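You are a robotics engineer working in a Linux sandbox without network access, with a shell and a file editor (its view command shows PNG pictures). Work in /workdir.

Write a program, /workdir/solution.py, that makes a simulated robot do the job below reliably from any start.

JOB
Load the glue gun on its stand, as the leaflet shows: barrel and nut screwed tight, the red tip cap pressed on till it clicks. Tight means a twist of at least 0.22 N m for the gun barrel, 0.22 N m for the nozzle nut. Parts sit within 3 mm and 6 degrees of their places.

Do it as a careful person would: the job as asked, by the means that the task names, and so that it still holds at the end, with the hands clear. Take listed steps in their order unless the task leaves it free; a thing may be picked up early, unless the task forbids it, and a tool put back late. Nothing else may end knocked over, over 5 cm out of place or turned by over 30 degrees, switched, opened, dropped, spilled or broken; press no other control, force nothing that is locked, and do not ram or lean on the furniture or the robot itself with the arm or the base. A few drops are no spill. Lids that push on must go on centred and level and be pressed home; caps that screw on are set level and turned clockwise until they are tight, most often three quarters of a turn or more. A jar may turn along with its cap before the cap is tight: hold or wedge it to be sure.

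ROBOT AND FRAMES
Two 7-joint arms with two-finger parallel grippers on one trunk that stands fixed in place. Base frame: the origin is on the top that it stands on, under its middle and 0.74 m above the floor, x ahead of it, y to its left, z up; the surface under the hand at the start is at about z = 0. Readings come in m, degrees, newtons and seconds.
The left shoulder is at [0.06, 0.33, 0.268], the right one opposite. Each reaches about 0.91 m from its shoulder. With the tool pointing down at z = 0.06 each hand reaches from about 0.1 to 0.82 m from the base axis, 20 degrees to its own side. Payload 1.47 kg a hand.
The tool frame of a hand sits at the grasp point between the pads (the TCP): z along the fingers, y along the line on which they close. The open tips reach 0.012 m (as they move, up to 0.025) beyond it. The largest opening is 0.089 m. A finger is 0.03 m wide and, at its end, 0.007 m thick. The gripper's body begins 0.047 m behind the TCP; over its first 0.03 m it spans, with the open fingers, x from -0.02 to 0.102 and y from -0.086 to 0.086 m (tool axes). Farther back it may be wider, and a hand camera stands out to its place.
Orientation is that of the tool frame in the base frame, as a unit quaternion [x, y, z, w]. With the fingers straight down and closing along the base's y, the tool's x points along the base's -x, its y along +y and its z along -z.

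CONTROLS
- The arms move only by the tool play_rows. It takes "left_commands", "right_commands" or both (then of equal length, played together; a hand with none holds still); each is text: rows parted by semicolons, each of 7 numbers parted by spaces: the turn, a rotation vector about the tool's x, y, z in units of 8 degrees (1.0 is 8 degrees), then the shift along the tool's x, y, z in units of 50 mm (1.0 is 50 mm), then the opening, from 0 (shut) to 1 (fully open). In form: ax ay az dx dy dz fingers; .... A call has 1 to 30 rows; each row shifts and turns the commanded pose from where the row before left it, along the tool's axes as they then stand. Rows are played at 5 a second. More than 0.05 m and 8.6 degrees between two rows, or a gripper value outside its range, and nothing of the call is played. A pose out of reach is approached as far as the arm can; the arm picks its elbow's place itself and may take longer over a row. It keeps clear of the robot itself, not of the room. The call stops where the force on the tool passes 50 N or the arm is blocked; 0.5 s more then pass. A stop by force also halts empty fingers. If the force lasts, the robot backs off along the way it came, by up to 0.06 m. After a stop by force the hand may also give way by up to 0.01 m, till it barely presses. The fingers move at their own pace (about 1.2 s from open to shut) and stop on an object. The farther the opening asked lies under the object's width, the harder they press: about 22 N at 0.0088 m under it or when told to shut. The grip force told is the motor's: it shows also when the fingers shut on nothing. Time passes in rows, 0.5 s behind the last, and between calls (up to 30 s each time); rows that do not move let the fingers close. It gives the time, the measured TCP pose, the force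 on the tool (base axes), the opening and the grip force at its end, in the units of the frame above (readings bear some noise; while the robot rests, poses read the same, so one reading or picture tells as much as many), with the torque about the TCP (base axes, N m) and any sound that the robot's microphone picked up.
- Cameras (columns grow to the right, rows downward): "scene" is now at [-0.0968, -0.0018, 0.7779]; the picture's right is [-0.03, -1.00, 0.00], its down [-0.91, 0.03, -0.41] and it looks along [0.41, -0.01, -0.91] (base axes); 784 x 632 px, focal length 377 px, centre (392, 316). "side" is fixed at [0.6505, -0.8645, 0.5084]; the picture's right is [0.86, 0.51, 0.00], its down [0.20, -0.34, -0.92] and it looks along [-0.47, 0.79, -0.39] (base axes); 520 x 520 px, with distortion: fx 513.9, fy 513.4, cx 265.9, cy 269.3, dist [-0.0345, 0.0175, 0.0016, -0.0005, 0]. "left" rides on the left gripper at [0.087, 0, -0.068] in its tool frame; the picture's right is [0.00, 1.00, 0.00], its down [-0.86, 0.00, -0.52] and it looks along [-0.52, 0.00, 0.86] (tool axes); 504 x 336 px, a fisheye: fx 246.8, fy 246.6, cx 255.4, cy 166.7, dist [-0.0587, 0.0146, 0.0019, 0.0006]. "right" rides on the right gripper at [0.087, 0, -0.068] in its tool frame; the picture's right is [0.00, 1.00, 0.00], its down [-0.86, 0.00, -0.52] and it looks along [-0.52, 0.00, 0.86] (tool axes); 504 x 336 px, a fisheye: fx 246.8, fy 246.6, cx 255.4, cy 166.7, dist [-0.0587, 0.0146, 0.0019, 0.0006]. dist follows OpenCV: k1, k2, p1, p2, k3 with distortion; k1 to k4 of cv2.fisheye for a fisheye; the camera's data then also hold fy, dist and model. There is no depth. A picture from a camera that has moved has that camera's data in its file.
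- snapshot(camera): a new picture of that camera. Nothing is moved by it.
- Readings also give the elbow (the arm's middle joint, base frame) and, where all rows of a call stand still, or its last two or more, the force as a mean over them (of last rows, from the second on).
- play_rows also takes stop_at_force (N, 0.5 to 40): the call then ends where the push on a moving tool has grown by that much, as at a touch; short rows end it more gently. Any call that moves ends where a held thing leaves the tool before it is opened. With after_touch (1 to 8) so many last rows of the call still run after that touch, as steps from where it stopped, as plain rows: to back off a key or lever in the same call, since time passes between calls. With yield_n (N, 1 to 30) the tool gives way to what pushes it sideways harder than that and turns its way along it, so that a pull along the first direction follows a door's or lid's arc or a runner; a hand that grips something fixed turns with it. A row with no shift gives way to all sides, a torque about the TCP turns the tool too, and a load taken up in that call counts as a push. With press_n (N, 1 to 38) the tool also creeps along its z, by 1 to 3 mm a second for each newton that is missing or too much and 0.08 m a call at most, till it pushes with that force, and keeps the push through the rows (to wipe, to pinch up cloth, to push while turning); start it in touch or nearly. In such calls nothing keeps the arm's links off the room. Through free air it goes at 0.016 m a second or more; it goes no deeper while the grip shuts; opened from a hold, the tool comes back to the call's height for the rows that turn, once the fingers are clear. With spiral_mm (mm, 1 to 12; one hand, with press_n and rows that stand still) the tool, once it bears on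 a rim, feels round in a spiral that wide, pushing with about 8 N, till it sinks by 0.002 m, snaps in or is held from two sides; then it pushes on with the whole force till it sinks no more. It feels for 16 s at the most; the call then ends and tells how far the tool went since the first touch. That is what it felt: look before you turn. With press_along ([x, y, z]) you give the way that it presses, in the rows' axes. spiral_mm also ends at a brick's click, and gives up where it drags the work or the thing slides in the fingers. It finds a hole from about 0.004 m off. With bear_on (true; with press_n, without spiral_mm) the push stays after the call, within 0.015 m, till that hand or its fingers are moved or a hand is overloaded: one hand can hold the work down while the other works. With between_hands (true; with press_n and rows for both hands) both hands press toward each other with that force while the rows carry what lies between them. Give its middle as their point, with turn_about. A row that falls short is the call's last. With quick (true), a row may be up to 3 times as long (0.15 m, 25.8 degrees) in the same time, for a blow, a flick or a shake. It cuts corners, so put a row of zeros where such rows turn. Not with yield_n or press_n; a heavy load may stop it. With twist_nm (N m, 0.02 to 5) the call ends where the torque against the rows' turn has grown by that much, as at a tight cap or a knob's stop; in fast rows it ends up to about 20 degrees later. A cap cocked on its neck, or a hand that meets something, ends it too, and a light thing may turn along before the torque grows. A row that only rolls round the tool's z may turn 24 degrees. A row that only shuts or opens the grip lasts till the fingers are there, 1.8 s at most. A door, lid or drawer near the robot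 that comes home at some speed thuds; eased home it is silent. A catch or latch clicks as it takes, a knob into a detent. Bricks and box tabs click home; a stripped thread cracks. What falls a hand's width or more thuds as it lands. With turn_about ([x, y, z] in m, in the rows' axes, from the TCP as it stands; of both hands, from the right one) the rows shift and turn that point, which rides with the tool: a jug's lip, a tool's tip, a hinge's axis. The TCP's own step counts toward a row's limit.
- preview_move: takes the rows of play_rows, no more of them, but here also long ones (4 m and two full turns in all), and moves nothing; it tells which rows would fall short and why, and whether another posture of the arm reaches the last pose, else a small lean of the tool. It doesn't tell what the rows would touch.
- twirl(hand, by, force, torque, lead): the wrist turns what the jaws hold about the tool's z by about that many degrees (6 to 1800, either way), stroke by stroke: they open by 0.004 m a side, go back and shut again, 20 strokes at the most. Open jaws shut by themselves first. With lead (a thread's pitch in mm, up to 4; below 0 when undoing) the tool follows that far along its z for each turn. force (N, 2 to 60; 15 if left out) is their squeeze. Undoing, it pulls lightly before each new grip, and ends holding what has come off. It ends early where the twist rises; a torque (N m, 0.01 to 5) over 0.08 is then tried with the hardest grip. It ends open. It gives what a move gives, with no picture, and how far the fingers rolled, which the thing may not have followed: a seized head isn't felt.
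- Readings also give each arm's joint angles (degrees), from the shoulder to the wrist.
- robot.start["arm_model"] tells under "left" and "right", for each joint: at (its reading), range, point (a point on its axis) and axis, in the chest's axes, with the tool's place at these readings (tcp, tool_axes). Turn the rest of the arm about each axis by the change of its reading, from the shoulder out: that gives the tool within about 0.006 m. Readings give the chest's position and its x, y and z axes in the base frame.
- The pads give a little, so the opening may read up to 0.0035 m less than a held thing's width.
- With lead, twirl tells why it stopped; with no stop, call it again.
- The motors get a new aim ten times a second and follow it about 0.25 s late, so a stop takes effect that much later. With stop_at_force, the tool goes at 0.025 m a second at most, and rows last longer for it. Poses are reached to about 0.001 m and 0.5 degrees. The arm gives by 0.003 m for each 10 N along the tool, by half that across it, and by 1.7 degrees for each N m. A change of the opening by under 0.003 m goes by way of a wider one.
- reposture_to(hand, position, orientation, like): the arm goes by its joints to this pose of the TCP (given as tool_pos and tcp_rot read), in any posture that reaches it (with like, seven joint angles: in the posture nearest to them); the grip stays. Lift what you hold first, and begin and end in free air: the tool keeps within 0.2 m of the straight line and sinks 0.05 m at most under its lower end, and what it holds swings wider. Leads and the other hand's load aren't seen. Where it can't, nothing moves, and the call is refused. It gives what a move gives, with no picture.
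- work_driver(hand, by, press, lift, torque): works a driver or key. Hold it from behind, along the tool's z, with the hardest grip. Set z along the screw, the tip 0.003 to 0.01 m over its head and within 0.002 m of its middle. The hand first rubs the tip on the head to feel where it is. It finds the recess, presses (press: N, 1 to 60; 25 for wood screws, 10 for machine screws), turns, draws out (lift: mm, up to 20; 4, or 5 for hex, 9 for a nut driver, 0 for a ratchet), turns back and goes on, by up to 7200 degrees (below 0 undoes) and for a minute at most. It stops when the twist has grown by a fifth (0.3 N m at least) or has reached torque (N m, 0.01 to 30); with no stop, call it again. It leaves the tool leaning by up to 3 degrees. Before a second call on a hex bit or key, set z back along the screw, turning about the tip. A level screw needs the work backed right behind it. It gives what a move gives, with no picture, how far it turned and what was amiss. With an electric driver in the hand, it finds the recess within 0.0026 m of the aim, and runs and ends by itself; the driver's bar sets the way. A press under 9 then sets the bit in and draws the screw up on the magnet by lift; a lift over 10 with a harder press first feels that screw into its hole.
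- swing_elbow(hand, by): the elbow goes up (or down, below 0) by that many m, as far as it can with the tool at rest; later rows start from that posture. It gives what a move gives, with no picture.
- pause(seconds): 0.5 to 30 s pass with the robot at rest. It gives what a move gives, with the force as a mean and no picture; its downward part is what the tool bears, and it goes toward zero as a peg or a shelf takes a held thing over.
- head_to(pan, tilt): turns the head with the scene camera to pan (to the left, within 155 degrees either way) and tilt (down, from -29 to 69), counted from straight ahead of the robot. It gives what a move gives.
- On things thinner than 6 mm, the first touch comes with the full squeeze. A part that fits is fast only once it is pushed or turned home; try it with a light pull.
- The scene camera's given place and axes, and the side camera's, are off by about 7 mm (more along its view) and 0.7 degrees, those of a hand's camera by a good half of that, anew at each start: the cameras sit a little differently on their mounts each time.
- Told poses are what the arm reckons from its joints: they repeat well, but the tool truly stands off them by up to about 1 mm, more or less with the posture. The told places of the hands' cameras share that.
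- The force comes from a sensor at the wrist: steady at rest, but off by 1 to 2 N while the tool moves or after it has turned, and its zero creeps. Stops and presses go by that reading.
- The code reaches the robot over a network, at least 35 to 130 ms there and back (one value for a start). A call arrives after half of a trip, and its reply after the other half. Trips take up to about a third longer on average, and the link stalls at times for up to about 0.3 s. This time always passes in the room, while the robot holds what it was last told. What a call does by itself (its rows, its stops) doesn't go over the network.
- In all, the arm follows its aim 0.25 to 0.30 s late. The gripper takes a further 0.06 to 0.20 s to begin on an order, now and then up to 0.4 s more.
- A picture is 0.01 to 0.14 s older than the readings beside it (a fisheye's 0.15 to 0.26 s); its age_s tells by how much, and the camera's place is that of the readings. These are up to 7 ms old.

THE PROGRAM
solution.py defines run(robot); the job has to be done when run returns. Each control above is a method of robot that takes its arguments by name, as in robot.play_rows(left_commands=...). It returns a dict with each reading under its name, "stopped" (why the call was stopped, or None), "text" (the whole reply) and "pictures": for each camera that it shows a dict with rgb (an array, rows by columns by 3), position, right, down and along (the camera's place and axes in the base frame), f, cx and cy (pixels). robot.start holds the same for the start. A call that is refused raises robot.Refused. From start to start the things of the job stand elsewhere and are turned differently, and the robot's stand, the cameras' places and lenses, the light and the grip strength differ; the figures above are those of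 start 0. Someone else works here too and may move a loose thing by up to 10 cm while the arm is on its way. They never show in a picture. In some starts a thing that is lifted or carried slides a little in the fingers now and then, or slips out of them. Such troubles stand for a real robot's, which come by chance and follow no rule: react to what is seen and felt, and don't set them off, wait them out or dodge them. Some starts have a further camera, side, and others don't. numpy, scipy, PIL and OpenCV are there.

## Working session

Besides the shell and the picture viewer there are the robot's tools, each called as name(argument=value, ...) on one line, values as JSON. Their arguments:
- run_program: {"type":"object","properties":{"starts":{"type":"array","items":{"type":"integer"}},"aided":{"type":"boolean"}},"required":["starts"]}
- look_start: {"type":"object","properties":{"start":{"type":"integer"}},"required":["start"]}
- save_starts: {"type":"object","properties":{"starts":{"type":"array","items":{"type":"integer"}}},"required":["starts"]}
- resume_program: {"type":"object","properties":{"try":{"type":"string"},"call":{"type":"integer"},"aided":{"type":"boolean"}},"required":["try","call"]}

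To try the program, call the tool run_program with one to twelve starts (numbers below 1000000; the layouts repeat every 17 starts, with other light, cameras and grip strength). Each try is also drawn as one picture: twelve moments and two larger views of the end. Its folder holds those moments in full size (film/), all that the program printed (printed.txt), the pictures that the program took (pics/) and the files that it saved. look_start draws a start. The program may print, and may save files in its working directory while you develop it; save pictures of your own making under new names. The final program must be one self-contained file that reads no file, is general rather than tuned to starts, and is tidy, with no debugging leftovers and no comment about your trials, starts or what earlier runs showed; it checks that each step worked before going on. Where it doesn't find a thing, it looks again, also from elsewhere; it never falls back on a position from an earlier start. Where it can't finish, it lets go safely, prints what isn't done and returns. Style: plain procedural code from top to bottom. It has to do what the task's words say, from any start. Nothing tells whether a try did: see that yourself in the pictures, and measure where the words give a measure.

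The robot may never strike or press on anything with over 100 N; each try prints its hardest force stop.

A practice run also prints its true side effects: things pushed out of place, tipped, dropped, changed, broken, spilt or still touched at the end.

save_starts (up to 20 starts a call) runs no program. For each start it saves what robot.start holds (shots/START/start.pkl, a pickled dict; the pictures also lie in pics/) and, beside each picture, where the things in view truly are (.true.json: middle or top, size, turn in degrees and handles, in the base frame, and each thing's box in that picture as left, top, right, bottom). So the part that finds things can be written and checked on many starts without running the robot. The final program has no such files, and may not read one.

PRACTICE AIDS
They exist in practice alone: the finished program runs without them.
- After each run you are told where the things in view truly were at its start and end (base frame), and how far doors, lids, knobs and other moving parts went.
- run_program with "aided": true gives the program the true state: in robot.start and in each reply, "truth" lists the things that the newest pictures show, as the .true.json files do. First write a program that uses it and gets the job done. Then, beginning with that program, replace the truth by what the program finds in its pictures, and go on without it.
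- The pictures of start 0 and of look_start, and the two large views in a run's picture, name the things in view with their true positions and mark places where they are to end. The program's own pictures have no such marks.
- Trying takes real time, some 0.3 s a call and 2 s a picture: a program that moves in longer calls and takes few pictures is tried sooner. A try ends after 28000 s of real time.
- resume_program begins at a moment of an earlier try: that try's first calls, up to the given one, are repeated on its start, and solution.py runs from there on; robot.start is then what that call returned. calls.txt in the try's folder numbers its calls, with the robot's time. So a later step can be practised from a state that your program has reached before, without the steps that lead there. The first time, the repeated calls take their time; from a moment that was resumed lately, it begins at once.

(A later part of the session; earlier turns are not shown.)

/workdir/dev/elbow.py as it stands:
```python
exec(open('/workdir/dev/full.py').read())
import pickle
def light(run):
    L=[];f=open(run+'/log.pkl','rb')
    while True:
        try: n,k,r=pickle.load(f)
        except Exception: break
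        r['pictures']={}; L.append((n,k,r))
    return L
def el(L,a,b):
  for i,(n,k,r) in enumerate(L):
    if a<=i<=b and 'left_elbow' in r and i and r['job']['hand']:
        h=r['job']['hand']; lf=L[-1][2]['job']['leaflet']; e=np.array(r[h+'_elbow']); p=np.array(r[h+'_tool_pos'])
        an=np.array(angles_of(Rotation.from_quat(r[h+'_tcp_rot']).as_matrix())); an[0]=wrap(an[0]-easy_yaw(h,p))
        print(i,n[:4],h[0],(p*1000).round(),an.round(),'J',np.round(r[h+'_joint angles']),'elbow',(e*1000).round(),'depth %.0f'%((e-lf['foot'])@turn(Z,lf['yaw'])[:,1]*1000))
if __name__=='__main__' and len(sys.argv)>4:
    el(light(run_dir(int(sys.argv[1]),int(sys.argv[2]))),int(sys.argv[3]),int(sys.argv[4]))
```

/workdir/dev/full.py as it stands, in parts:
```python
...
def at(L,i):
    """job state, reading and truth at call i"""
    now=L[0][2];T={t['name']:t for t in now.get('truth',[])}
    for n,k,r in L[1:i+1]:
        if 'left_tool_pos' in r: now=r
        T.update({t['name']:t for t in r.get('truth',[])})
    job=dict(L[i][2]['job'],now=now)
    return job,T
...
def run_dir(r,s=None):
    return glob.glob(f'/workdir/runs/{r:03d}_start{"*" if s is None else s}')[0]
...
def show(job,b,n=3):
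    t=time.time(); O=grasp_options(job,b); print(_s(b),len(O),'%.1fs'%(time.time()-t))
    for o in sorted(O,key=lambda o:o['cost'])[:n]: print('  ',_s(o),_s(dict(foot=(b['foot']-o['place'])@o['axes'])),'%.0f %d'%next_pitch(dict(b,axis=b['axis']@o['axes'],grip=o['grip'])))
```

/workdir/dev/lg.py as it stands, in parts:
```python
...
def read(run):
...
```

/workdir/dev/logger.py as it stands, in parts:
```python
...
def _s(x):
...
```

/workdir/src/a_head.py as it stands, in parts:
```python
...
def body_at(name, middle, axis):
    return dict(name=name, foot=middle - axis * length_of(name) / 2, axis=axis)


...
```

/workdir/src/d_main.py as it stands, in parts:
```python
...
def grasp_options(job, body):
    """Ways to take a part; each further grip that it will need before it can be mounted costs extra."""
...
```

```bash
cd /workdir && cat src/d_main.py
```

```text
# ---------------------------------------------------------------- finding the parts

def find_fixtures(job):
    """Finds the leaflet, the stand and the rack from the head, which turns if it has to."""
    for pan in (None, 0, -35, 35):
        if pan is not None:
            command(job, 'head_to', pan=pan, tilt=60)
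        view = look_from_head(job)
        leaflet = find_leaflet(view)
        stand = best_of(refit([view], rough, leaflet) for rough in search([view], 'stand', leaflet))
        rack = find_rack(view, leaflet)
        if leaflet['score'] > 0.4 and min(stand['score'], rack['score']) > SURE:
            job.update(leaflet=leaflet, stand=dict(foot=stand['foot'], yaw=leaflet['yaw']), rack=rack)
            return view
    raise RuntimeError('the stand, the rack and the leaflet are not all in sight')


def calibrate(job, hand):
    """Looks at the stand from all round to learn how this hand's camera sits. Gives these views."""
    work_with(job, hand)
    views = []
    for extra in (0, -25, 25):
        for roll, height in ((-60, 0.25), (-90, 0.14), (0, 0.14), (90, 0.14), (120, 0.25)):
            views.append(look_from_above(job, job['stand']['foot'], roll + extra, height))
        solved = solve_mount(views, job['stand']['foot'])
        if solved:
            job['mount'][hand], job['stand by'][hand] = solved
            return [mounted(view, job['mount'][hand]) for view in views]
    raise RuntimeError("the stand's screws can't be made out")


def survey(job):
    """Parks the arms, calibrates both hand cameras and finds where everything stands."""
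    for hand in SHOULDER:
        select_hand(job, hand)
        park(job)
    overview = find_fixtures(job)
    views = []
    for hand in sorted(SHOULDER, key=lambda hand: -from_shoulder(hand, job['stand']['foot'])):
        views += calibrate(job, hand)
    job['head error'] = gun_axis(job) - job['stand']['foot']
    job['stand'] = job['stand by'][job['hand']]
    overview['eye'] = overview['eye'] + job['head error']
    for thing, pattern_of in (('leaflet', leaflet_pattern), ('rack', rack_pattern)):
        guess = dict(job[thing], foot=job[thing]['foot'] + job['head error'])
        job[thing] = fit_fixture(views, pattern_of, guess, 0.02, np.arange(-2, 2.1, 0.5))
    for name in ('disc', 'cap', 'nut', 'seal', 'cartridge', 'barrel', 'nozzle'):
        guesses = sightings(job, [overview], name)[:5]
        best = best_of(refit(views, guess, job['leaflet'], 0.015) for guess in guesses)
        if best['score'] > SURE:
            job['loose'][name] = best
    for name in STEPS:
        if name not in job['loose']:
            locate(job, name, overview)


def plausible(job, bodies, core=0.5):
    """Leaves out those whose core would sit inside something else."""
    return [body for body in bodies if body['name'] == 'seal' or clearance(
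        job, middle_of(body) + np.vstack([(body_points(body) - middle_of(body)) * share for share in (0, core / 2, core)]),
        obstacles(job, body['name'])) > -0.003]


def sightings(job, views, name, **where):
    """Where the views seem to show a part, the best first."""
    return distinct(refit(views, rough, job['leaflet']) for rough in plausible(job, search(views, name, job['leaflet'], **where))[:12])


def settle(job, views, body):
    """Fits a part closely: as it was found if the views allow it, else raised or leaning. One view alone is never sure."""
    views = seeing(views, body_points(body), job['leaflet'])
    if len(views) < 2:
        return best_of(plausible(job, [dict(body, score=min(0.75 * body['score'], SURE))], 0.9))
    body = fit_body(views, body, [X, Y], 0.002)
    raised = fit_body(views, body, [X, Y, Z], 0.012)
    across = unit(np.cross(body['axis'], X if abs(body['axis'][2]) > 0.5 else Z))
    leaning = fit_turned(views, raised, [X, Y, Z], [across, np.cross(across, body['axis'])], (12, 12, 6, 3))
    raised['score'] -= 0.06 if body['name'] == 'seal' else 0.12
    leaning['score'] -= 0.1 if body['name'] == 'seal' else 0.2
    fits = [body, raised, leaning]
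    return best_of(fits if from_gun(job, body['foot']) < 0.01 else plausible(job, fits, 0.9))


def search_gun(job, views, name):
    """The best match for a part anywhere on its way down the gun."""
    half = (STEPS[name]['over'] - STEPS[name]['seat']) * MM / 2
    guess = dict(seated(job, name), foot=seated(job, name)['foot'] + half * Z)
    return fit_body(views, fit_body(views, guess, [Z], half), [X, Y, Z], 0.005)


def identify(job, views, name, place):
    """The best match for a part round a place: standing or fallen, on the table, on the stand or on the gun."""
    guesses = sightings(job, views, name, near=place)
    near, rings = (middle_of(guesses[0]), 0) if best_of(guesses)['score'] > 0.75 else (place, 2)
    guesses += sightings(job, views, name, fallen=True, near=near, rings=rings)
    for fallen in (False, True) if from_gun(job, near) < 0.1 + rings * TILE else ():
        raised = sightings(job, views, name, fallen=fallen, near=gun_axis(job), rings=1, floor=PLATE[2])
        guesses += [body for body in raised if gaps(at_height(middle_of(body), 0)[None], [plate_block(job)]) < 0.002]
    if name == job['step'] and from_gun(job, place) < 0.05:
        guesses.append(search_gun(job, views, name))
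    return best_of(settle(job, views, guess) for guess in ranked(guesses)[:5])


def inspect(job, name, place, again=True):
    """Looks at a place from three sides. Notes the part and gives True if it is anywhere near."""
    hand = job['hand']
    if not hand or from_shoulder(hand, place) > 0.68 or from_shoulder(hand, place * [1, -1, 1]) < 0.3:
        work_with(job, min(SHOULDER, key=lambda hand: from_shoulder(hand, place)))
    over_all = STEPS[name]['over'] * MM + length_of(name) + 0.03 if from_gun(job, place) < 0.05 else 0
    views = [look_from_above(job, place, roll, max(over_all, 0.16)) for roll in (-100, 0, 100)]
    found = identify(job, views, name, place)
    if again and found['score'] > LIKELY and np.linalg.norm((middle_of(found) - place)[:2]) > 0.04:
        return inspect(job, name, middle_of(found), False)
    if found['score'] > SURE:
        job['loose'][name] = found
        keep_track(job, views, name)
    return found['score'] > SURE


def locate(job, name, overview=None):
    """Finds a part wherever it is: first from the head, then by sweeping the table with the hands."""
    job['loose'].pop(name, None)
    if overview is None:
        park(job)
        overview = look_from_head(job)
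    guesses = distinct(sightings(job, [overview], name) + sightings(job, [overview], name, fallen=True))
    blind_spots = [np.array([0.12, 0, 0])] + [at_height(shoulder, 0) + 0.15 * X for shoulder in SHOULDER.values()]
    sweep = grid([0.25, 0.42, 0.59], np.arange(-3, 4) * 0.18, [0])
    sweep = sorted(sweep[~behind_leaflet(job['leaflet'], sweep, overview['eye'])], key=lambda place: from_gun(job, place))
    visited = []
    for place in [middle_of(guess) for guess in guesses[:8]] + blind_spots + sweep:
        if all(np.linalg.norm((place - other)[:2]) > 0.08 for other in visited):
            visited.append(place)
            if inspect(job, name, place):
                return
    raise RuntimeError('the %s is nowhere to be seen' % name)


def keep_track(job, views, skip):
    """Notes the new place of any other part near the hand that has been moved."""
    for name, body in job['loose'].items():
        near = np.linalg.norm((body['foot'] - views[0]['tcp'])[:2]) < 0.2
        if name != skip and near and seeing(views, body_points(body), job['leaflet'], 0.9):
            still_there = refit(views, body, job['leaflet'])['score']
            if still_there < SURE:
                found = best_of(sightings(job, views, name, near=body['foot']))
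                if found['score'] > max(SURE + 0.2, still_there + 0.3):
                    job['loose'][name] = found


# ---------------------------------------------------------------- taking a part

def in_tool_frame(job, body):
    place, axes = measured_pose(job)
    return dict(body, foot=(body['foot'] - place) @ axes, axis=body['axis'] @ axes)


def held_body(job):
    place, axes = measured_pose(job)
    return dict(job['held'], foot=place + axes @ job['held']['foot'], axis=axes @ job['held']['axis'])


def skew_of(axis):
    """The pitch of the tool at which an axis, given in the tool frame, stands upright."""
    return np.degrees(np.arctan2(-axis[0], -axis[2]))


def grip_on(body, grip, axes, aside):
    """The TCP at which the pads hold enough of the part, above what it rests on and short of its foot."""
    axis, up, (low, high) = body['axis'] @ axes, Z @ axes, grip['hold']
    shifts = grid(np.arange(-24, 25), [0], np.arange(-24, 25)) * MM
    tips = grip['tips'] * MM * axis + aside * X + shifts
    line = np.outer(np.linspace(low, high, 20), axis * MM) - tips[:, None]
    contact = ((np.abs(line[..., 0]) < PAD_HALF - MM) * ramp(-line[..., 2], 0, 0.005) * (line[..., 2] > -0.035)).mean(axis=1)
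    lacking = np.maximum(1 - contact / min(12 / (high - low), 0.7, contact.max()), 0)
    lowest = body['foot'][2] + tips @ up - np.abs(up[:2]) @ [PAD_HALF, grip['width'] * MM / 2 + PLAY + 0.007]
    beyond = np.maximum((low + 1) * MM - tips @ axis + PAD_HALF * abs(axis[0]), 0) / MM * (body['axis'][2] > -0.5)
    cost = 20 * lacking ** 2 + 100 * ramp(lacking, 0.6, 1) + 0.1 * beyond ** 2 + 20 * np.linalg.norm(shifts, axis=1)
    places = tips - tip_reach(grip['width'] * MM) * Z
    toward_palm = places[:, 2] - ((body_points(body) - body['foot']) @ axes)[:, 2].min()
    cost += 1000 * ((lowest < max(body_points(body)[:, 2].min(), 0) + 0.0009) | (toward_palm > 0.035) | (lacking > 0.85))
    for radius, height in outline_of(body['name']):
        if 'ends' not in grip and 2 * radius > (grip['width'] + 4) * MM:
            flange = height * axis + np.outer(np.linspace(-0.9, 0.9, 7), radius * np.cross(axis, Y)) - tips[:, None]
            cost += 1000 * ((np.abs(flange[..., 0]) < PAD_HALF + 1.5 * MM) & (flange[..., 2] < 1.5 * MM)).any(axis=1)
    return body['foot'] + axes @ places[cost.argmin()], cost.min()


def closing_directions(body, grip):
    """Yaw and bank of the ways in which the fingers can close on a part."""
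    axis = body['axis']
    first = unit(np.cross(axis, Z if abs(axis[2]) < 0.999 else X))
    directions = [axis, -axis] if 'ends' in grip else [turn(axis, angle) @ first for angle in range(0, 360, 10)]
    return [(heading(way) - 90, np.degrees(np.arcsin(way[2]))) for way in directions if abs(way[2]) < 0.51]


def grasp_options(job, body):
    """Ways to take a part; each further grip that it will need before it can be mounted costs extra."""
    name, upright = body['name'], body['axis'][2] > 0.5
    blocks = obstacles(job, name)
    blocks = blocks[gaps(at_height(middle_of(body), 0)[None], blocks)[0] > -0.003]
    pitches, asides = ((0, -12, 12, -25, 25, -38, 38), (0, -0.007, 0.007)) if upright else (range(-65, 40, 5), [0])
    plays, options = (PLAY, PLAY / 2) if upright else (2.4 * PLAY, PLAY, PLAY / 2), []
    for grip in GRIPS[name][:1 if upright else None]:
        for (yaw, bank), pitch, aside in itertools.product(closing_directions(body, grip), pitches, asides):
            axes = tool_axes(yaw, pitch, bank)
            place, cost = grip_on(body, grip, axes, aside)
            held = dict(body, foot=(body['foot'] - place) @ axes, axis=body['axis'] @ axes, grip=grip)
            later, quarters = next_pitch(held)
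            cost += 8 * (not square(held)) + 25 * quarters + 1.5 * (aside != 0) + (later / 60) ** 2 + max(later - 30, 0) / 5
            if grip is GRIPS[name][0] or quarters:
                for hand, play in itertools.product(SHOULDER, plays):
                    widths = grip['width'] * MM + np.array([0, 2 * play])
                    extra = 3 * plays.index(play) + 5 * GRIPS[name].index(grip)
                    options.append(dict(option(job, hand, place, axes, widths, blocks, cost + extra), grip=grip, play=play))
    return options


def next_pitch(held):
    """The pitch at which a held part is put down, and by how many quarter turns it is then short of upright."""
    skew = skew_of(held['axis'])
    if 'ends' in held['grip']:
        return 0, 1
    if held['name'] == 'seal':
        return (0 if abs(held['axis'][2]) > 0.65 else np.sign(wrap(2 * skew)) * 30), 0
    ways = [(wrap(skew - 90 * quarters), abs(quarters)) for quarters in (0, 1, -1, 2)]
    return next(way for way in ways if PITCHES[0] < way[0] < PITCHES[1])


def holding(job, grip):
    return abs(measured_width(job) - grip['width'] * MM) < 0.004


def confirm(job, views, body):
    """Fits a part anew; one that these views can't show is taken to be where it was."""
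    return refit(views, body, job['leaflet']) if seeing(views, body_points(body), job['leaflet'], 0.7) else body


def take(job, name):
    """Takes a loose part. Gives False if it wasn't where it was last seen or the grip missed it."""
    body, job['opening'] = job['loose'][name], FULL_OPEN
    grasp = choose(job, grasp_options(job, body))
    roll = wrap(angles_of(grasp['axes'])[0] - easy_yaw(job['hand'], grasp['place']))
    views = [look_from_above(job, middle_of(body), roll)]
    keep_track(job, views, name)
    body = confirm(job, views, body)
    if body['score'] < LIKELY:
        return False
    if name == 'seal':
        settled = settle(job, [look_from_above(job, middle_of(body), side, 0.07) for side in (-80, 80)], body)
        body = settled if settled['score'] > SURE else body
    job['loose'][name] = body
    grasp = choose(job, grasp_options(job, body))
    job['opening'] = grasp['grip']['width'] * MM + 2 * grasp['play']
    tips = (finger_points(job['opening']) @ grasp['axes'].T)[:, 2].min()
    if not travel(job, at_height(grasp['place'], body_points(body)[:, 2].max() + 0.012 - tips), grasp['axes']):
        return False
    close = confirm(job, [look(job)], body)
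    if close['score'] < LIKELY:
        return False
    place = np.round(grasp['place'] + close['foot'] - body['foot'], 3)
    move(job, [(at_height(place, job['aim'][0][2]), grasp['axes'])] * 2)
    move_straight(job, place, stop_at_force=5)
    if job['aim'][0][2] < place[2] + 0.002:
        set_opening(job, 0)
        if holding(job, grasp['grip']):
            held = in_tool_frame(job, close)
            axis = unit(held['axis'] * (Y if 'ends' in grasp['grip'] else X + Z))
            job['held'] = dict(body_at(name, middle_of(held) * (X + Z), axis), grip=grasp['grip'])
            job['held']['score'] = fit_in_fingers(job, [look(job)])['score']
            del job['loose'][name]
            return True
    let_go(job, name, grasp['grip'])
    return False


def fit_in_fingers(job, views):
    """Matches the held part where it was gripped; in the fingers' shadow only its edges count."""
    return fit_body(views, dict(held_body(job), colour='any'), measured_pose(job)[1].T[:2], 0.001)


def check_hold(job):
    """Looks how the part sits in the fingers now. Gives False if they have lost their hold."""
    if not holding(job, job['held']['grip']):
        return False
    views = [look(job)]
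    steady = fit_in_fingers(job, views)
    if steady['score'] < 0.75 * job['held']['score']:
        slid = fit_body(views, steady, [measured_pose(job)[1][:, 2]], 0.012)
        if slid['score'] > steady['score'] + 0.15:
            held = in_tool_frame(job, slid)
            job['held'].update(foot=held['foot'] * [1, 0, 1], axis=held['axis'], score=held['score'])
    return True


def square(held):
    """Whether a part sits in the fingers well enough to go onto the gun."""
    return -held['axis'][2] > np.cos(np.radians(3)) and abs(held['foot'][0]) < (0.002 if held['name'] in SCREWED else 0.012)


def let_go(job, name, grip):
    """Opens the fingers and lifts them off the part."""
    set_opening(job, max(measured_width(job), grip['width'] * MM) + 2 * PLAY)
    job['held'] = None
    lift(job, length_of(name) - GRIPS[name][0]['tips'] * MM + 0.015, 0.02)


def put_down(job):
    """Sets the held part on a free spot of the table, as nearly upright as the wrist allows. Gives the spot."""
    held, hand = job['held'], job['hand']
    pitch, quarters = next_pitch(held)
    widths, blocks = [held['grip']['width'] * MM + 2 * PLAY], obstacles(job)
    fingers, options = finger_points(measured_width(job)), []
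    for spot in gun_axis(job) + grid(np.linspace(-0.21, 0.21, 15), np.linspace(-0.21, 0.21, 15), [0]):
        room = clearance(job, spot[None], blocks * [1, 1, 1, 1, 1, 1, 1, 100]) - radius_of(held['name'])
        for roll in range(-150, 151, 30) if room > 0.015 and 0.26 < from_shoulder(hand, spot) < 0.58 else ():
            axes = tool_axes(easy_yaw(hand, spot) + roll, pitch)
            place = at_height(spot - axes @ middle_of(held), -(np.vstack([body_points(held), fingers]) @ axes.T)[:, 2].min())
            cost = 0.15 / max(min(room, clearance(job, (body_points(held) @ axes.T + place) * (X + Y), blocks)), 0.001)
            pick = tool_axes(heading(axes @ held['axis']), -55) if quarters == 1 else tool_axes(easy_yaw(hand, spot) + roll)
            cost += 2 * option(job, hand, at_height(spot, 0.025), pick, widths, blocks)['cost']
            options.append(option(job, hand, place, axes, widths, blocks, cost))
    down = choose(job, options)
    if travel(job, down['place'] + 0.02 * Z, down['axes']):
        move_straight(job, at_height(down['place'], -(fingers @ down['axes'].T)[:, 2].min() - 0.003), 0.0015, stop_at_force=TOUCH)
    spot = middle_of(held_body(job))
    let_go(job, held['name'], held['grip'])
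    return spot


# ---------------------------------------------------------------- putting a part on the gun

def over_gun(job, foot_height, axes):
    """The TCP that puts the held part's foot on the gun's axis."""
    return np.round(at_height(gun_axis(job), foot_height) - axes @ job['held']['foot'], 3)


def bring_to_gun(job):
    """Carries the held part to just over the gun. Gives False if it was lost on the way."""
    hand, step = job['hand'], STEPS[job['held']['name']]
    blocks = obstacles(job)
    blocks = blocks[gaps(gun_axis(job)[None], blocks)[0] > 0]
    options = []
    for roll in range(-120, 121, 15):
        axes = tool_axes(easy_yaw(hand, gun_axis(job)) + roll)
        options.append(option(job, hand, over_gun(job, step['seat'] * MM, axes), axes,
                              [measured_width(job) + 2 * PLAY], blocks, abs(roll) / 100))
    axes = choose(job, options)['axes']
    return travel(job, over_gun(job, step['over'] * MM + 0.025, axes), axes) and check_hold(job)


def press(job, force, **options):
    move(job, [job['aim']] * 10, press_n=force, **options)


def is_down(job):
    name = job['held']['name']
    return held_body(job)['foot'][2] < STEPS[name]['rest'] * MM + 0.002 or (name == 'cap' and 'snap' in job['heard'])


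def lower_home(job):
    """Lowers the held part till it bears, feeling gently for the way in if it catches. Gives whether it is down."""
    name, grip, axes = job['held']['name'], job['held']['grip'], job['aim'][1]
    over, rest = STEPS[name]['over'] * MM, STEPS[name]['rest'] * MM
    entry, bottom = over_gun(job, min(over + 0.004, held_body(job)['foot'][2]), axes), over_gun(job, rest - 0.003, axes)[2]
    move(job, [(at_height(entry, job['aim'][0][2]), axes), (entry, axes), (entry, axes)], stop_at_force=TOUCH)
    for force in (TOUCH, TOUCH, TOUCH, 12):
        if holding(job, grip) and not is_down(job):
            move_straight(job, at_height(job['aim'][0], bottom), max((over - rest) / 27, 0.001), stop_at_force=force)
        if holding(job, grip) and not is_down(job):
            press(job, force, spiral_mm=4)
    return holding(job, grip) and is_down(job)


def screw(job, by, torque):
    """Turns the part clockwise. Gives why the turning stopped early, if it did."""
    reply = command(job, 'twirl', hand=job['hand'], by=by, force=20, torque=torque, lead=THREAD_LEAD)
    job['aim'] = measured_pose(job)
    return reply['stopped']


def screw_tight(job):
    """Screws the part on till it is tight, then snugs it against its stop. Gives whether it got tight."""
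    for _ in range(4):
        stopped = screw(job, 900, TIGHT)
        if stopped:
            break
    if 'torque asked' not in str(stopped):
        return False
    screw(job, 60, SNUG)
    return True


def height_on_gun(job, name):
    """Looks at the gun. Gives how far the part sits over its seat, or None if it isn't on the gun."""
    guess = dict(seated(job, name), foot=seated(job, name)['foot'] + 0.008 * Z)
    found = fit_body([look(job)], guess, [Z, measured_pose(job)[1][:, 1]], 0.012)
    off = found['foot'] - seated(job, name)['foot']
    return off[2] if found['score'] > 0.3 and np.linalg.norm(off[:2]) < 0.003 else None


def mount_part(job):
    """Seats the held part, screws or clicks it home, lets go and checks it. Gives whether all is well."""
    name, grip = job['held']['name'], job['held']['grip']
    fast = lower_home(job)
    if not fast and holding(job, grip):
        if move_straight(job, over_gun(job, STEPS[name]['over'] * MM + 0.025, job['aim'][1]), stop_at_force=20):
            return False
    if fast and name in SCREWED:
        fast = screw_tight(job)
    if fast and name in ('nozzle', 'cap'):
        press(job, 15)
    if fast and name == 'cap' and 'snap' not in job['heard']:
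        press(job, 30)
        fast = 'snap' in job['heard']
    let_go(job, name, grip)
    height = height_on_gun(job, name)
    return fast and height is not None and abs(height) < 0.003


def do_step(job, name):
    """Takes the part and mounts it. One that sits badly in the fingers is put down and taken anew."""
    job['step'], job['heard'] = name, ''
    for _ in range(10):
        place = middle_of(job['loose'][name])
        if take(job, name):
            on_gun = from_gun(job, held_body(job)['foot']) < 0.003
            if square(job['held']) and (on_gun or bring_to_gun(job)) and square(job['held']) and mount_part(job):
                job['fitted'].append(name)
                return
            if job['held'] and measured_width(job) > 0.003:
                place = put_down(job)
            else:
                place, job['held'] = measured_pose(job)[0], None
        job['loose'].pop(name, None)
        if not inspect(job, name, place):
            locate(job, name)
    raise RuntimeError("the %s won't go on" % name)


def withdraw(job):
    """Sets down what is still held, if need be right where the hand is, and takes the arm out of the way."""
    if job['held']:
        try:
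            put_down(job)
        except (RuntimeError, job['robot'].Refused):
            move_straight(job, at_height(job['aim'][0], 0.02), 0.004, stop_at_force=TOUCH)
            let_go(job, job['held']['name'], job['held']['grip'])
    try:
        park(job)
    except job['robot'].Refused:
        print('The arm stays raised where it is.')


def run(robot):
    job = {'robot': robot, 'now': robot.start, 'heard': '', 'bumps': 0, 'hand': None, 'held': None, 'step': None,
           'head error': np.zeros(3), 'mount': {}, 'stand by': {}, 'loose': {}, 'fitted': []}
    try:
        survey(job)
        for name in STEPS:
            do_step(job, name)
        print('The glue gun is loaded.')
    except (RuntimeError, robot.Refused) as trouble:
        print('Stopped: %s. Not done: %s.' % (trouble, ', '.join(name for name in STEPS if name not in job['fitted'])))
    withdraw(job)
```

```bash
cd /workdir && cat build.sh dev/logger.py dev/drops.py dev/full.py dev/s.sh dev/tr.sh dev/ed.py dev/mkresume.py; cat /tmp/a.py
```

```text
cd /workdir; cat src/a_head.py src/b_vision.py src/b2_find.py src/c_motion.py src/d_main.py "$@" > solution.py; python3 -m py_compile solution.py; wc -l solution.py


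import pickle as _pickle, time as _time
_run = run
_NM={'disc':'pusher disc','cartridge':'short glue cartridge','barrel':'gun barrel','seal':'neck seal','nozzle':'bead nozzle','nut':'nozzle nut','cap':'tip cap'}
_T=open('trace.txt','w')
def _p(*a): print(*a,file=_T,flush=True)
def _s(x):
    if isinstance(x,dict):
        if 'robot' in x: return ''
        if 'rgb' in x: return 'view'
        if 'cost' in x: return '<%s %s roll %.0f pitch %.0f bank %.0f cost %.1f room %.0f %s>'%(x['hand'],_s(x['place']),wrap(angles_of(x['axes'])[0]-easy_yaw(x['hand'],x['place'])),*angles_of(x['axes'])[1:],x['cost'],x['room']*1000,'w%g p%g'%(x['grip']['width'],x['play']*1000) if 'grip' in x else '')
        return '{'+' '.join(('' if k in('name','foot') else k+':')+_s(v) for k,v in x.items() if k!='grip' and not(k=='axis' and v[2]>.99999))+'}'
    if isinstance(x,np.ndarray): return '['+' '.join('%.1f'%(v*1000) for v in x.ravel())+']'
    if isinstance(x,(list,tuple)): return '('+','.join(_s(v) for v in x[:2])+('..%d'%len(x) if len(x)>2 else '')+')'
    if isinstance(x,(float,np.floating)): return '%.4g'%x
    return str(x)
class _Log:
    def __init__(s, robot):
        s._r = robot; s.start = robot.start; s.Refused = robot.Refused; s._f = open('log.pkl', 'wb'); s.n = 0; s.t=0
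        s._put('start', {}, robot.start)
    def _put(s, n, k, r):
        r = dict(r); r['pictures'] = {c: dict(p, rgb=cv2.imencode('.png', p['rgb'])[1]) for c, p in r.get('pictures', {}).items()}
        if _G.get('job'): r['job']={a:b for a,b in _G['job'].items() if a not in('robot','now')}
        _pickle.dump((n, k, r), s._f); s._f.flush()
    def __getattr__(s, n):
        def call(**k):
            r = getattr(s._r, n)(**k); s._put(n, k, r); s.n += 1; s.t=r.get('time',s.t)
            h=_G['job']['hand']
            if n=='preview_move' and 'short' in r['text']: _p('    #%d'%s.n,r['text'][:170])
            if n=='snapshot': _p('    #%d picture'%s.n,k['camera'])
            if h and (n=='swing_elbow' or 'out of reach' in r['text'] or r.get('stopped') or r.get('heard') or n=='twirl' or 'press_n' in k or 'stop_at_force' in k): _p('    #%d t=%.0f'%(s.n,s.t),n,{a:b for a,b in k.items() if 'comm' not in a},_s(np.array(r[h+'_tool_pos'])),'F',r[h+'_wrist_force'],'w',r[h+'_gripper_width'],r[h+'_grasp_force'],str(r['stopped'])[:90],'HEARD '+str(r['heard']) if 'heard' in r else '',r.get('fingers rolled',''),'OUT OF REACH'*('out of reach' in r['text']))
            return r
        return call
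_G={}
def _wrap(n):
    f=globals()[n]
    def g(*a,**k):
        if isinstance(a[0],dict) and 'robot' in a[0]: _G['job']=a[0]
        t0=_time.process_time(); r=f(*a,**k); L=_G['log']; job=_G['job']
        if n!='select_hand':
            _p('#%d t=%.0f'%(L.n,L.t),n,' '.join(_s(x) for x in a if not isinstance(x,list)),'->',_s(r),'| held '+_s(job['held']) if n in('take','check_hold') else _s(job['loose'].get(a[1])) if n=='inspect' else '\n'.join(['']+[_s(job[q]) for q in('leaflet','rack','stand by','mount')]+[_s(b) for b in job['loose'].values()]) if n=='survey' else '','cpu %.0f'%(_time.process_time()-t0))
        return r
    globals()[n]=g
for _n in 'select_hand survey settle inspect locate choose take check_hold put_down lower_home screw_tight height_on_gun do_step'.split(): _wrap(_n)
def run(robot):
    _G['log']=_Log(robot)
    _run(_G['log'])


_bring=bring_to_gun
_dropped=[]
_DROP=globals().get('_DROP',list(STEPS))
def bring_to_gun(job):
    name=job['held']['name']
    if _dropped.count(name)>=_DROP.count(name): return _bring(job)
    _dropped.append(name)
    rng=np.random.default_rng(int(abs(job['mount']['left'][0])*1e7)+len(_dropped))
    global travel
    _travel=travel
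    def t(job,place,axes):
        rows=rows_through(job,route(job,place,axes)); k=rng.integers(len(rows)//4,len(rows)); w=min(measured_width(job)+0.02,FULL_OPEN)/FULL_OPEN
        rows=rows[:k]+[r.rsplit(' ',1)[0]+' %f'%w for r in rows[k:k+3]]+['0 0 0 0 0 0 %f'%w]
        for i in range(0,len(rows),30): command(job,'play_rows',**{job['hand']+'_commands':'; '.join(rows[i:i+30])})
        job['aim']=measured_pose(job); job['opening']=w*FULL_OPEN; lift(job,0.09); set_opening(job,0); lift(job,0)
        _p('DROPPED',name,k,[(q['centre'],q['tilt']) for q in job['now'].get('truth',[]) if q['name']==_NM[name]])
        return False
    travel=t
    try: return _bring(job)
    finally: travel=_travel
import sys,pickle,json,glob,os,time
sys.path.insert(0,'/workdir/dev')
exec(open('/workdir/dev/off.py').read())
for f in ('c_motion','d_main'):
    exec(compile(open(f'/workdir/src/{f}.py').read(),f'/workdir/src/{f}.py','exec'))
def at(L,i):
    """job state, reading and truth at call i"""
    now=L[0][2];T={t['name']:t for t in now.get('truth',[])}
    for n,k,r in L[1:i+1]:
        if 'left_tool_pos' in r: now=r
        T.update({t['name']:t for t in r.get('truth',[])})
    job=dict(L[i][2]['job'],now=now)
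    return job,T
def view_at(L,i):
    job,T=at(L,i); n,k,r=L[i]; c=k['camera']
    if c=='scene':
        v=scene_view(r['pictures'][c],job['now'],L[0][2]['arm_model']); return dict(v,eye=v['eye']+job['head error'])
    return hand_view(r['pictures'][c],job['now'],c,job['mount'].get(c,np.zeros(6)),job['leaflet'])
def run_dir(r,s=None):
    return glob.glob(f'/workdir/runs/{r:03d}_start{"*" if s is None else s}')[0]
_lg=open('/workdir/dev/logger.py').read(); exec(_lg[_lg.index('def _s'):_lg.index('class _Log')])
def show(job,b,n=3):
    t=time.time(); O=grasp_options(job,b); print(_s(b),len(O),'%.1fs'%(time.time()-t))
    for o in sorted(O,key=lambda o:o['cost'])[:n]: print('  ',_s(o),_s(dict(foot=(b['foot']-o['place'])@o['axes'])),'%.0f %d'%next_pitch(dict(b,axis=b['axis']@o['axes'],grip=o['grip'])))
# short trace: s.sh run start from to
sh dev/tr.sh $1 $2 $3 $4 ${5:-165} | grep -v "settle\|SHORT\|check_hold\|lower_home\|sf: [45]}.* [0-9.]*$" | awk '{k=$3; if(k=="choose"){c=$0; next} if(c!=""){print c; c=""} print}' | sed 's/ t=[0-9]*//; s/  */ /g; s/bank -*0 //; s/\.[0-9]\([] ]\)/\1/g'
# tr.sh run start from to
awk -v a=$3 -v b=$4 '{ if (match($0,/#[0-9]+/)) n=substr($0,RSTART+1,RLENGTH-1)+0; if (n>=a && n<=b) print }' /workdir/runs/$(printf %03d $1)_start$2/trace.txt | grep -v " picture " | sed -e "s/play_rows //; s/'stop_at_force'/sf/; s/stopped in row//; s/the force on the tool changed by as much as was asked.*/TOUCH/; s/  *cpu [0-9]$//; s/ None *$//" | sed -e "s/hand would fall short/SHORT/; s/(1 is at the shoulder)//; s/; another posture.*//" | cut -c1-${5:-190}

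class F:
    def __init__(s,p): s.p='/workdir/src/'+p+'.py'; s.s=open(s.p).read()
    def sub(s,a,b):
        assert s.s.count(a)==1,(s.s.count(a),a)
        s.s=s.s.replace(a,b); open(s.p,'w').write(s.s)
    def fn(s,name,new):
        i=s.s.index('def %s('%name); j=s.s.find('\n\n\n',i)
        s.s=s.s[:i]+new.strip('\n')+(s.s[j:] if j>0 else '\n'); open(s.p,'w').write(s.s)
A,B,B2,C,D=(F(p) for p in('a_head','b_vision','b2_find','c_motion','d_main'))
# mkresume.py RUN START CALL code.py : solution.py continues with the job state of that call and runs trial(job)
import sys,base64,subprocess
_a=sys.argv[1:]; sys.argv=sys.argv[:1]
exec(open('/workdir/dev/elbow.py').read())
L=light(run_dir(int(_a[0]),int(_a[1]))); job=dict(L[int(_a[2])+1][2]['job'],opening=L[int(_a[2])][2]['job']['opening'])
code='''

import base64 as _b64
def _run(robot):
    job=_pickle.loads(_b64.b64decode(%r)); job.update(robot=robot,now=robot.start); _G['job']=job
    robot.start.setdefault('arm_model',%r)
    if job['hand']: job['aim']=np.round(measured_pose(job)[0],3),job['aim'][1]
    trial(job)
'''%(base64.b64encode(pickle.dumps(job)),L[0][2]['arm_model'])
open('/tmp/resume_tail.py','w').write(code+open(_a[3]).read())
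subprocess.run('sh /workdir/build.sh dev/logger.py /tmp/resume_tail.py',shell=True)
exec(open('/workdir/dev/elbow.py').read())
L=light(run_dir(21,10)); job,T=at(L,len(L)-3); job['hand']='right'; job['held']=None
b=job['loose']['seal']; show(job,b,4)
O=grasp_options(job,b)
for o in sorted(O,key=lambda o:-o['room'])[:3]: print(_s(o))
L=light(run_dir(21,5)); job,T=at(L,401); show(job,job['loose']['nozzle'],2)
```

```bash
cd /workdir && export OMP_NUM_THREADS=1 && cat > /tmp/a.py <<'E'
exec(open('/workdir/dev/elbow.py').read())
L=light(run_dir(21,10)); job,T=at(L,len(L)-3); job['hand']='right'; job['held']=None
b=body_at('seal',np.array([.318,-.132,.011]),Z); job['loose']['seal']=b; show(job,b,4)
O=grasp_options(job,b)
for o in sorted(O,key=lambda o:-o['room'])[:3]: print(_s(o))
L=light(run_dir(21,5)); job,T=at(L,401); show(job,job['loose']['nozzle'],2)
E
timeout 500 python3 /tmp/a.py
```

```text
{seal [318.0 -132.0 8.0]} 3024 3.4s
   <right [322.0 -137.0 34.0] roll 94 pitch 0 bank 0 cost 78.5 room -9 w21.5 p7> {[6.4 0.1 26.0]} 0 0
   <left [325.0 -132.0 34.0] roll -120 pitch 0 bank 0 cost 78.7 room -9 w21.5 p7> {[7.0 0.0 26.0]} 0 0
   <right [325.0 -132.0 34.0] roll 143 pitch 0 bank 0 cost 80.2 room -9 w21.5 p7> {[7.0 0.0 26.0]} 0 0
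   <right [322.0 -138.0 34.0] roll 84 pitch 0 bank 0 cost 81.3 room -9 w21.5 p7> {[7.2 -0.5 26.0]} 0 0
<left [325.0 -132.0 34.0] roll -120 pitch 0 bank 0 cost 78.7 room -9 w21.5 p7>
<left [325.0 -132.0 34.0] roll -120 pitch 0 bank 0 cost 81.7 room -9 w21.5 p3.5>
<right [325.0 -132.0 34.0] roll 143 pitch 0 bank 0 cost 80.2 room -9 w21.5 p7>
{nozzle [441.5 -141.5 10.9] axis:[992.2 26.0 -121.9] score:1.006} 1764 2.0s
   <right [470.0 -141.0 30.0] roll -23 pitch -20 bank 0 cost 35.2 room 21 w12.2 p16.8> {[-33.3 -0.3 8.2]} -27 1
   <left [470.0 -141.0 30.0] roll 50 pitch -20 bank 0 cost 35.3 room 21 w12.2 p16.8> {[-33.3 -0.3 8.2]} -27 1
```

```bash
cd /workdir && sh build.sh dev/logger.py
```

```text
1415 solution.py
```

run_program(starts=[41,66,50,35,47,46], aided=true)

```text
start 41: the program ran to its end; ended at 577 s after 219 calls; force stops 0; side effects: none; picture: runs/022_start41/film.png
truly, at the start (base frame, m): pusher disc middle [0.135, 0.22, 0.009], turned 15.0 degrees; short glue cartridge middle [0.324, -0.245, 0.051], turned 155.0 degrees; neck seal middle [0.46, -0.18, 0.027], turned -45.0 degrees; bead nozzle middle [0.399, -0.134, 0.034], turned 66.0 degrees; gun barrel middle [0.186, 0.044, 0.05], turned 137.0 degrees; nozzle nut middle [0.386, -0.213, 0.015], turned -131.0 degrees; tip cap middle [0.212, -0.029, 0.01], turned 45.0 degrees; leaflet middle [0.521, 0.071, 0.133], turned -41.0 degrees
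truly, at the end (base frame, m): short glue cartridge middle [0.281, -0.115, 0.103], turned -129.0 degrees; neck seal middle [0.281, -0.114, 0.144], turned 22.0 degrees; bead nozzle middle [0.281, -0.114, 0.181], turned 62.0 degrees; gun barrel middle [0.281, -0.115, 0.091], turned 156.0 degrees; nozzle nut middle [0.281, -0.115, 0.147], turned 123.0 degrees; tip cap middle [0.281, -0.114, 0.213], turned -9.0 degrees
The glue gun is loaded.

start 66: the program ran to its end; ended at 771 s after 352 calls; force stops 0; side effects: none; picture: runs/022_start66/film.png
truly, at the start (base frame, m): pusher disc middle [0.417, -0.05, 0.009], turned 93.0 degrees; short glue cartridge middle [0.315, 0.042, 0.051], turned 53.0 degrees; neck seal middle [0.495, -0.217, 0.019], turned -24.0 degrees; bead nozzle middle [0.416, -0.25, 0.034], turned 9.0 degrees; gun barrel middle [0.148, 0.038, 0.05], turned 30.0 degrees; nozzle nut middle [0.16, -0.174, 0.015], turned -75.0 degrees; tip cap middle [0.529, -0.348, 0.01], turned -134.0 degrees; leaflet middle [0.5, 0.104, 0.133], turned -45.0 degrees
truly, at the end (base frame, m): pusher disc middle [0.282, -0.115, 0.061], turned 147.0 degrees; short glue cartridge middle [0.282, -0.115, 0.103], turned -3.0 degrees; neck seal middle [0.082, -0.009, 0.003], turned 104.0 degrees; bead nozzle middle [0.416, -0.25, 0.034], turned 9.0 degrees; gun barrel middle [0.281, -0.115, 0.091], turned 24.0 degrees; nozzle nut middle [0.16, -0.174, 0.015], turned -75.0 degrees; tip cap middle [0.529, -0.348, 0.01], turned -134.0 degrees
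Stopped: the seal won't go on. Not done: seal, nozzle, nut, cap.

start 50: the program ran to its end; ended at 795 s after 308 calls; force stops 0; side effects: none; picture: runs/022_start50/film.png
truly, at the start (base frame, m): pusher disc middle [0.372, -0.259, 0.009], turned 138.0 degrees; short glue cartridge middle [0.258, -0.042, 0.051], turned 64.0 degrees; neck seal middle [0.298, -0.352, 0.027], turned -90.0 degrees; bead nozzle middle [0.304, -0.307, 0.034], turned -49.0 degrees; gun barrel middle [0.065, -0.163, 0.05], turned 12.0 degrees; nozzle nut middle [0.238, -0.444, 0.015], turned -124.0 degrees; tip cap middle [0.422, -0.431, 0.01], turned 20.0 degrees; leaflet middle [0.527, -0.18, 0.133], turned -90.0 degrees
truly, at the end (base frame, m): pusher disc middle [0.218, -0.18, 0.061], turned 131.0 degrees; short glue cartridge middle [0.218, -0.18, 0.103], turned 23.0 degrees; neck seal middle [0.217, -0.18, 0.144], turned 47.0 degrees; bead nozzle middle [0.217, -0.18, 0.181], turned -72.0 degrees; gun barrel middle [0.218, -0.18, 0.091], turned 8.0 degrees; nozzle nut middle [0.218, -0.18, 0.147], turned 40.0 degrees; tip cap middle [0.217, -0.18, 0.213], turned 153.0 degrees
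The glue gun is loaded.

start 35: the program ran to its end; ended at 668 s after 224 calls; force stops 0; side effects: none; picture: runs/022_start35/film.png
truly, at the start (base frame, m): pusher disc middle [0.343, -0.232, 0.009], turned 28.0 degrees; short glue cartridge middle [0.133, 0.114, 0.051], turned 17.0 degrees; neck seal middle [0.46, -0.18, 0.027], turned -45.0 degrees; bead nozzle middle [0.326, -0.335, 0.034], turned 174.0 degrees; gun barrel middle [0.461, -0.084, 0.05], turned -145.0 degrees; nozzle nut middle [0.355, -0.036, 0.015], turned 24.0 degrees; tip cap middle [0.286, -0.4, 0.01], turned 151.0 degrees; leaflet middle [0.541, 0.062, 0.133], turned -47.0 degrees
truly, at the end (base frame, m): pusher disc middle [0.281, -0.115, 0.061], turned 121.0 degrees; short glue cartridge middle [0.281, -0.114, 0.103], turned 45.0 degrees; neck seal middle [0.281, -0.114, 0.144], turned -79.0 degrees; bead nozzle middle [0.281, -0.114, 0.181], turned 71.0 degrees; gun barrel middle [0.281, -0.115, 0.091], turned -172.0 degrees; nozzle nut middle [0.281, -0.115, 0.147], turned 166.0 degrees; tip cap middle [0.281, -0.114, 0.213], turned -145.0 degrees
The glue gun is loaded.

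start 47: the program ran to its end; ended at 683 s after 260 calls; force stops 0; side effects: none; picture: runs/022_start47/film.png
truly, at the start (base frame, m): pusher disc middle [0.391, 0.085, 0.009], turned 49.0 degrees; short glue cartridge middle [0.379, -0.073, 0.051], turned -90.0 degrees; neck seal middle [0.398, -0.352, 0.027], turned -90.0 degrees; bead nozzle middle [0.317, -0.45, 0.034], turned 173.0 degrees; gun barrel middle [0.456, -0.096, 0.05], turned 137.0 degrees; nozzle nut middle [0.267, -0.083, 0.015], turned 60.0 degrees; tip cap middle [0.309, -0.305, 0.01], turned 125.0 degrees; leaflet middle [0.622, -0.158, 0.133], turned -90.0 degrees
truly, at the end (base frame, m): pusher disc middle [0.318, -0.18, 0.061], turned 34.0 degrees; short glue cartridge middle [0.318, -0.18, 0.103], turned -70.0 degrees; neck seal middle [0.318, -0.18, 0.144], turned -65.0 degrees; bead nozzle middle [0.318, -0.18, 0.181], turned -110.0 degrees; gun barrel middle [0.318, -0.18, 0.091], turned 95.0 degrees; nozzle nut middle [0.318, -0.18, 0.147], turned 122.0 degrees; tip cap middle [0.318, -0.18, 0.213], turned 171.0 degrees
The glue gun is loaded.

start 46: the program ran to its end; ended at 727 s after 274 calls; force stops 0; side effects: none; picture: runs/022_start46/film.png
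truly, at the start (base frame, m): pusher disc middle [0.606, 0.271, 0.009], turned -53.0 degrees; short glue cartridge middle [0.366, 0.268, 0.051], turned -133.0 degrees; neck seal middle [0.245, -0.035, 0.027], turned -135.0 degrees; bead nozzle middle [0.33, -0.039, 0.034], turned -38.0 degrees; gun barrel middle [0.481, 0.215, 0.05], turned -101.0 degrees; nozzle nut middle [0.233, 0.03, 0.015], turned -64.0 degrees; tip cap middle [0.175, 0.237, 0.01], turned -6.0 degrees; leaflet middle [0.562, -0.014, 0.133], turned -133.0 degrees
truly, at the end (base frame, m): pusher disc middle [0.309, 0.143, 0.061], turned -81.0 degrees; short glue cartridge middle [0.31, 0.143, 0.103], turned 179.0 degrees; neck seal middle [0.31, 0.142, 0.144], turned -142.0 degrees; bead nozzle middle [0.31, 0.143, 0.181], turned 166.0 degrees; gun barrel middle [0.31, 0.143, 0.091], turned -133.0 degrees; nozzle nut middle [0.31, 0.143, 0.147], turned 71.0 degrees; tip cap middle [0.31, 0.143, 0.213], turned 31.0 degrees
The glue gun is loaded.
```

```bash
cd /workdir && grep -n "do_step" runs/022_start66/trace.txt | cut -c1-80; sh dev/s.sh 22 66 120 260 | head -70
```

```text
39:#57 t=97 do_step  disc -> None  cpu 6
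55:#76 t=129 do_step  cartridge -> None  cpu 7
75:#98 t=252 do_step  barrel -> None  cpu 7
#121 put_down -> [161 34 6]
#130 inspect seal [161 34 6] -> True {seal [162 37 0] score:1.105}
#141 choose -> <right [160 36 26] roll -15 pitch 0 cost 3 room 52 w21 p7>
#143 take seal -> False | held
#161 inspect seal [81 -8 3] False -> True {seal [81 -8 0] score:0.9798}
#161 inspect seal [162 37 3] -> True {seal [81 -8 0] score:0.9798} cpu 12
#172 choose -> <right [85 -10 30] roll 84 pitch -38 cost 19 room 8 w21 p7>
#174 take seal -> False | held
 #180 swing_elbow {'hand': 'right', 'by': 0.1} [126 -32 160] F [0.2, -0.5, 0] w 0.0889 0 None OUT OF REACH
#185 inspect seal [81 -8 3] -> True {seal [81 -9 0] score:0.9738}
#196 choose -> <right [85 -10 30] roll 84 pitch -38 cost 19 room 9 w21 p7>
#198 take seal -> False | held
 #204 swing_elbow {'hand': 'right', 'by': 0.1} [125 -32 159] F [0.3, -0.8, 0] w 0.0885 0 None OUT OF REACH
#209 inspect seal [81 -9 3] -> True {seal [81 -9 0] score:0.9388}
#220 choose -> <right [85 -10 30] roll 84 pitch -38 cost 19 room 9 w21 p7>
#222 take seal -> False | held
#232 inspect seal [81 -9 3] -> True {seal [81 -9 0] score:0.9792}
#243 choose -> <right [85 -10 30] roll 84 pitch -38 cost 19 room 9 w21 p7>
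#245 take seal -> False | held
 #251 swing_elbow {'hand': 'right', 'by': 0.1} [127 -32 159] F [0.2, -0.7, 1] w 0.0885 0.0
#256 inspect seal [81 -9 3] -> True {seal [81 -9 0] score:0.9792}
```

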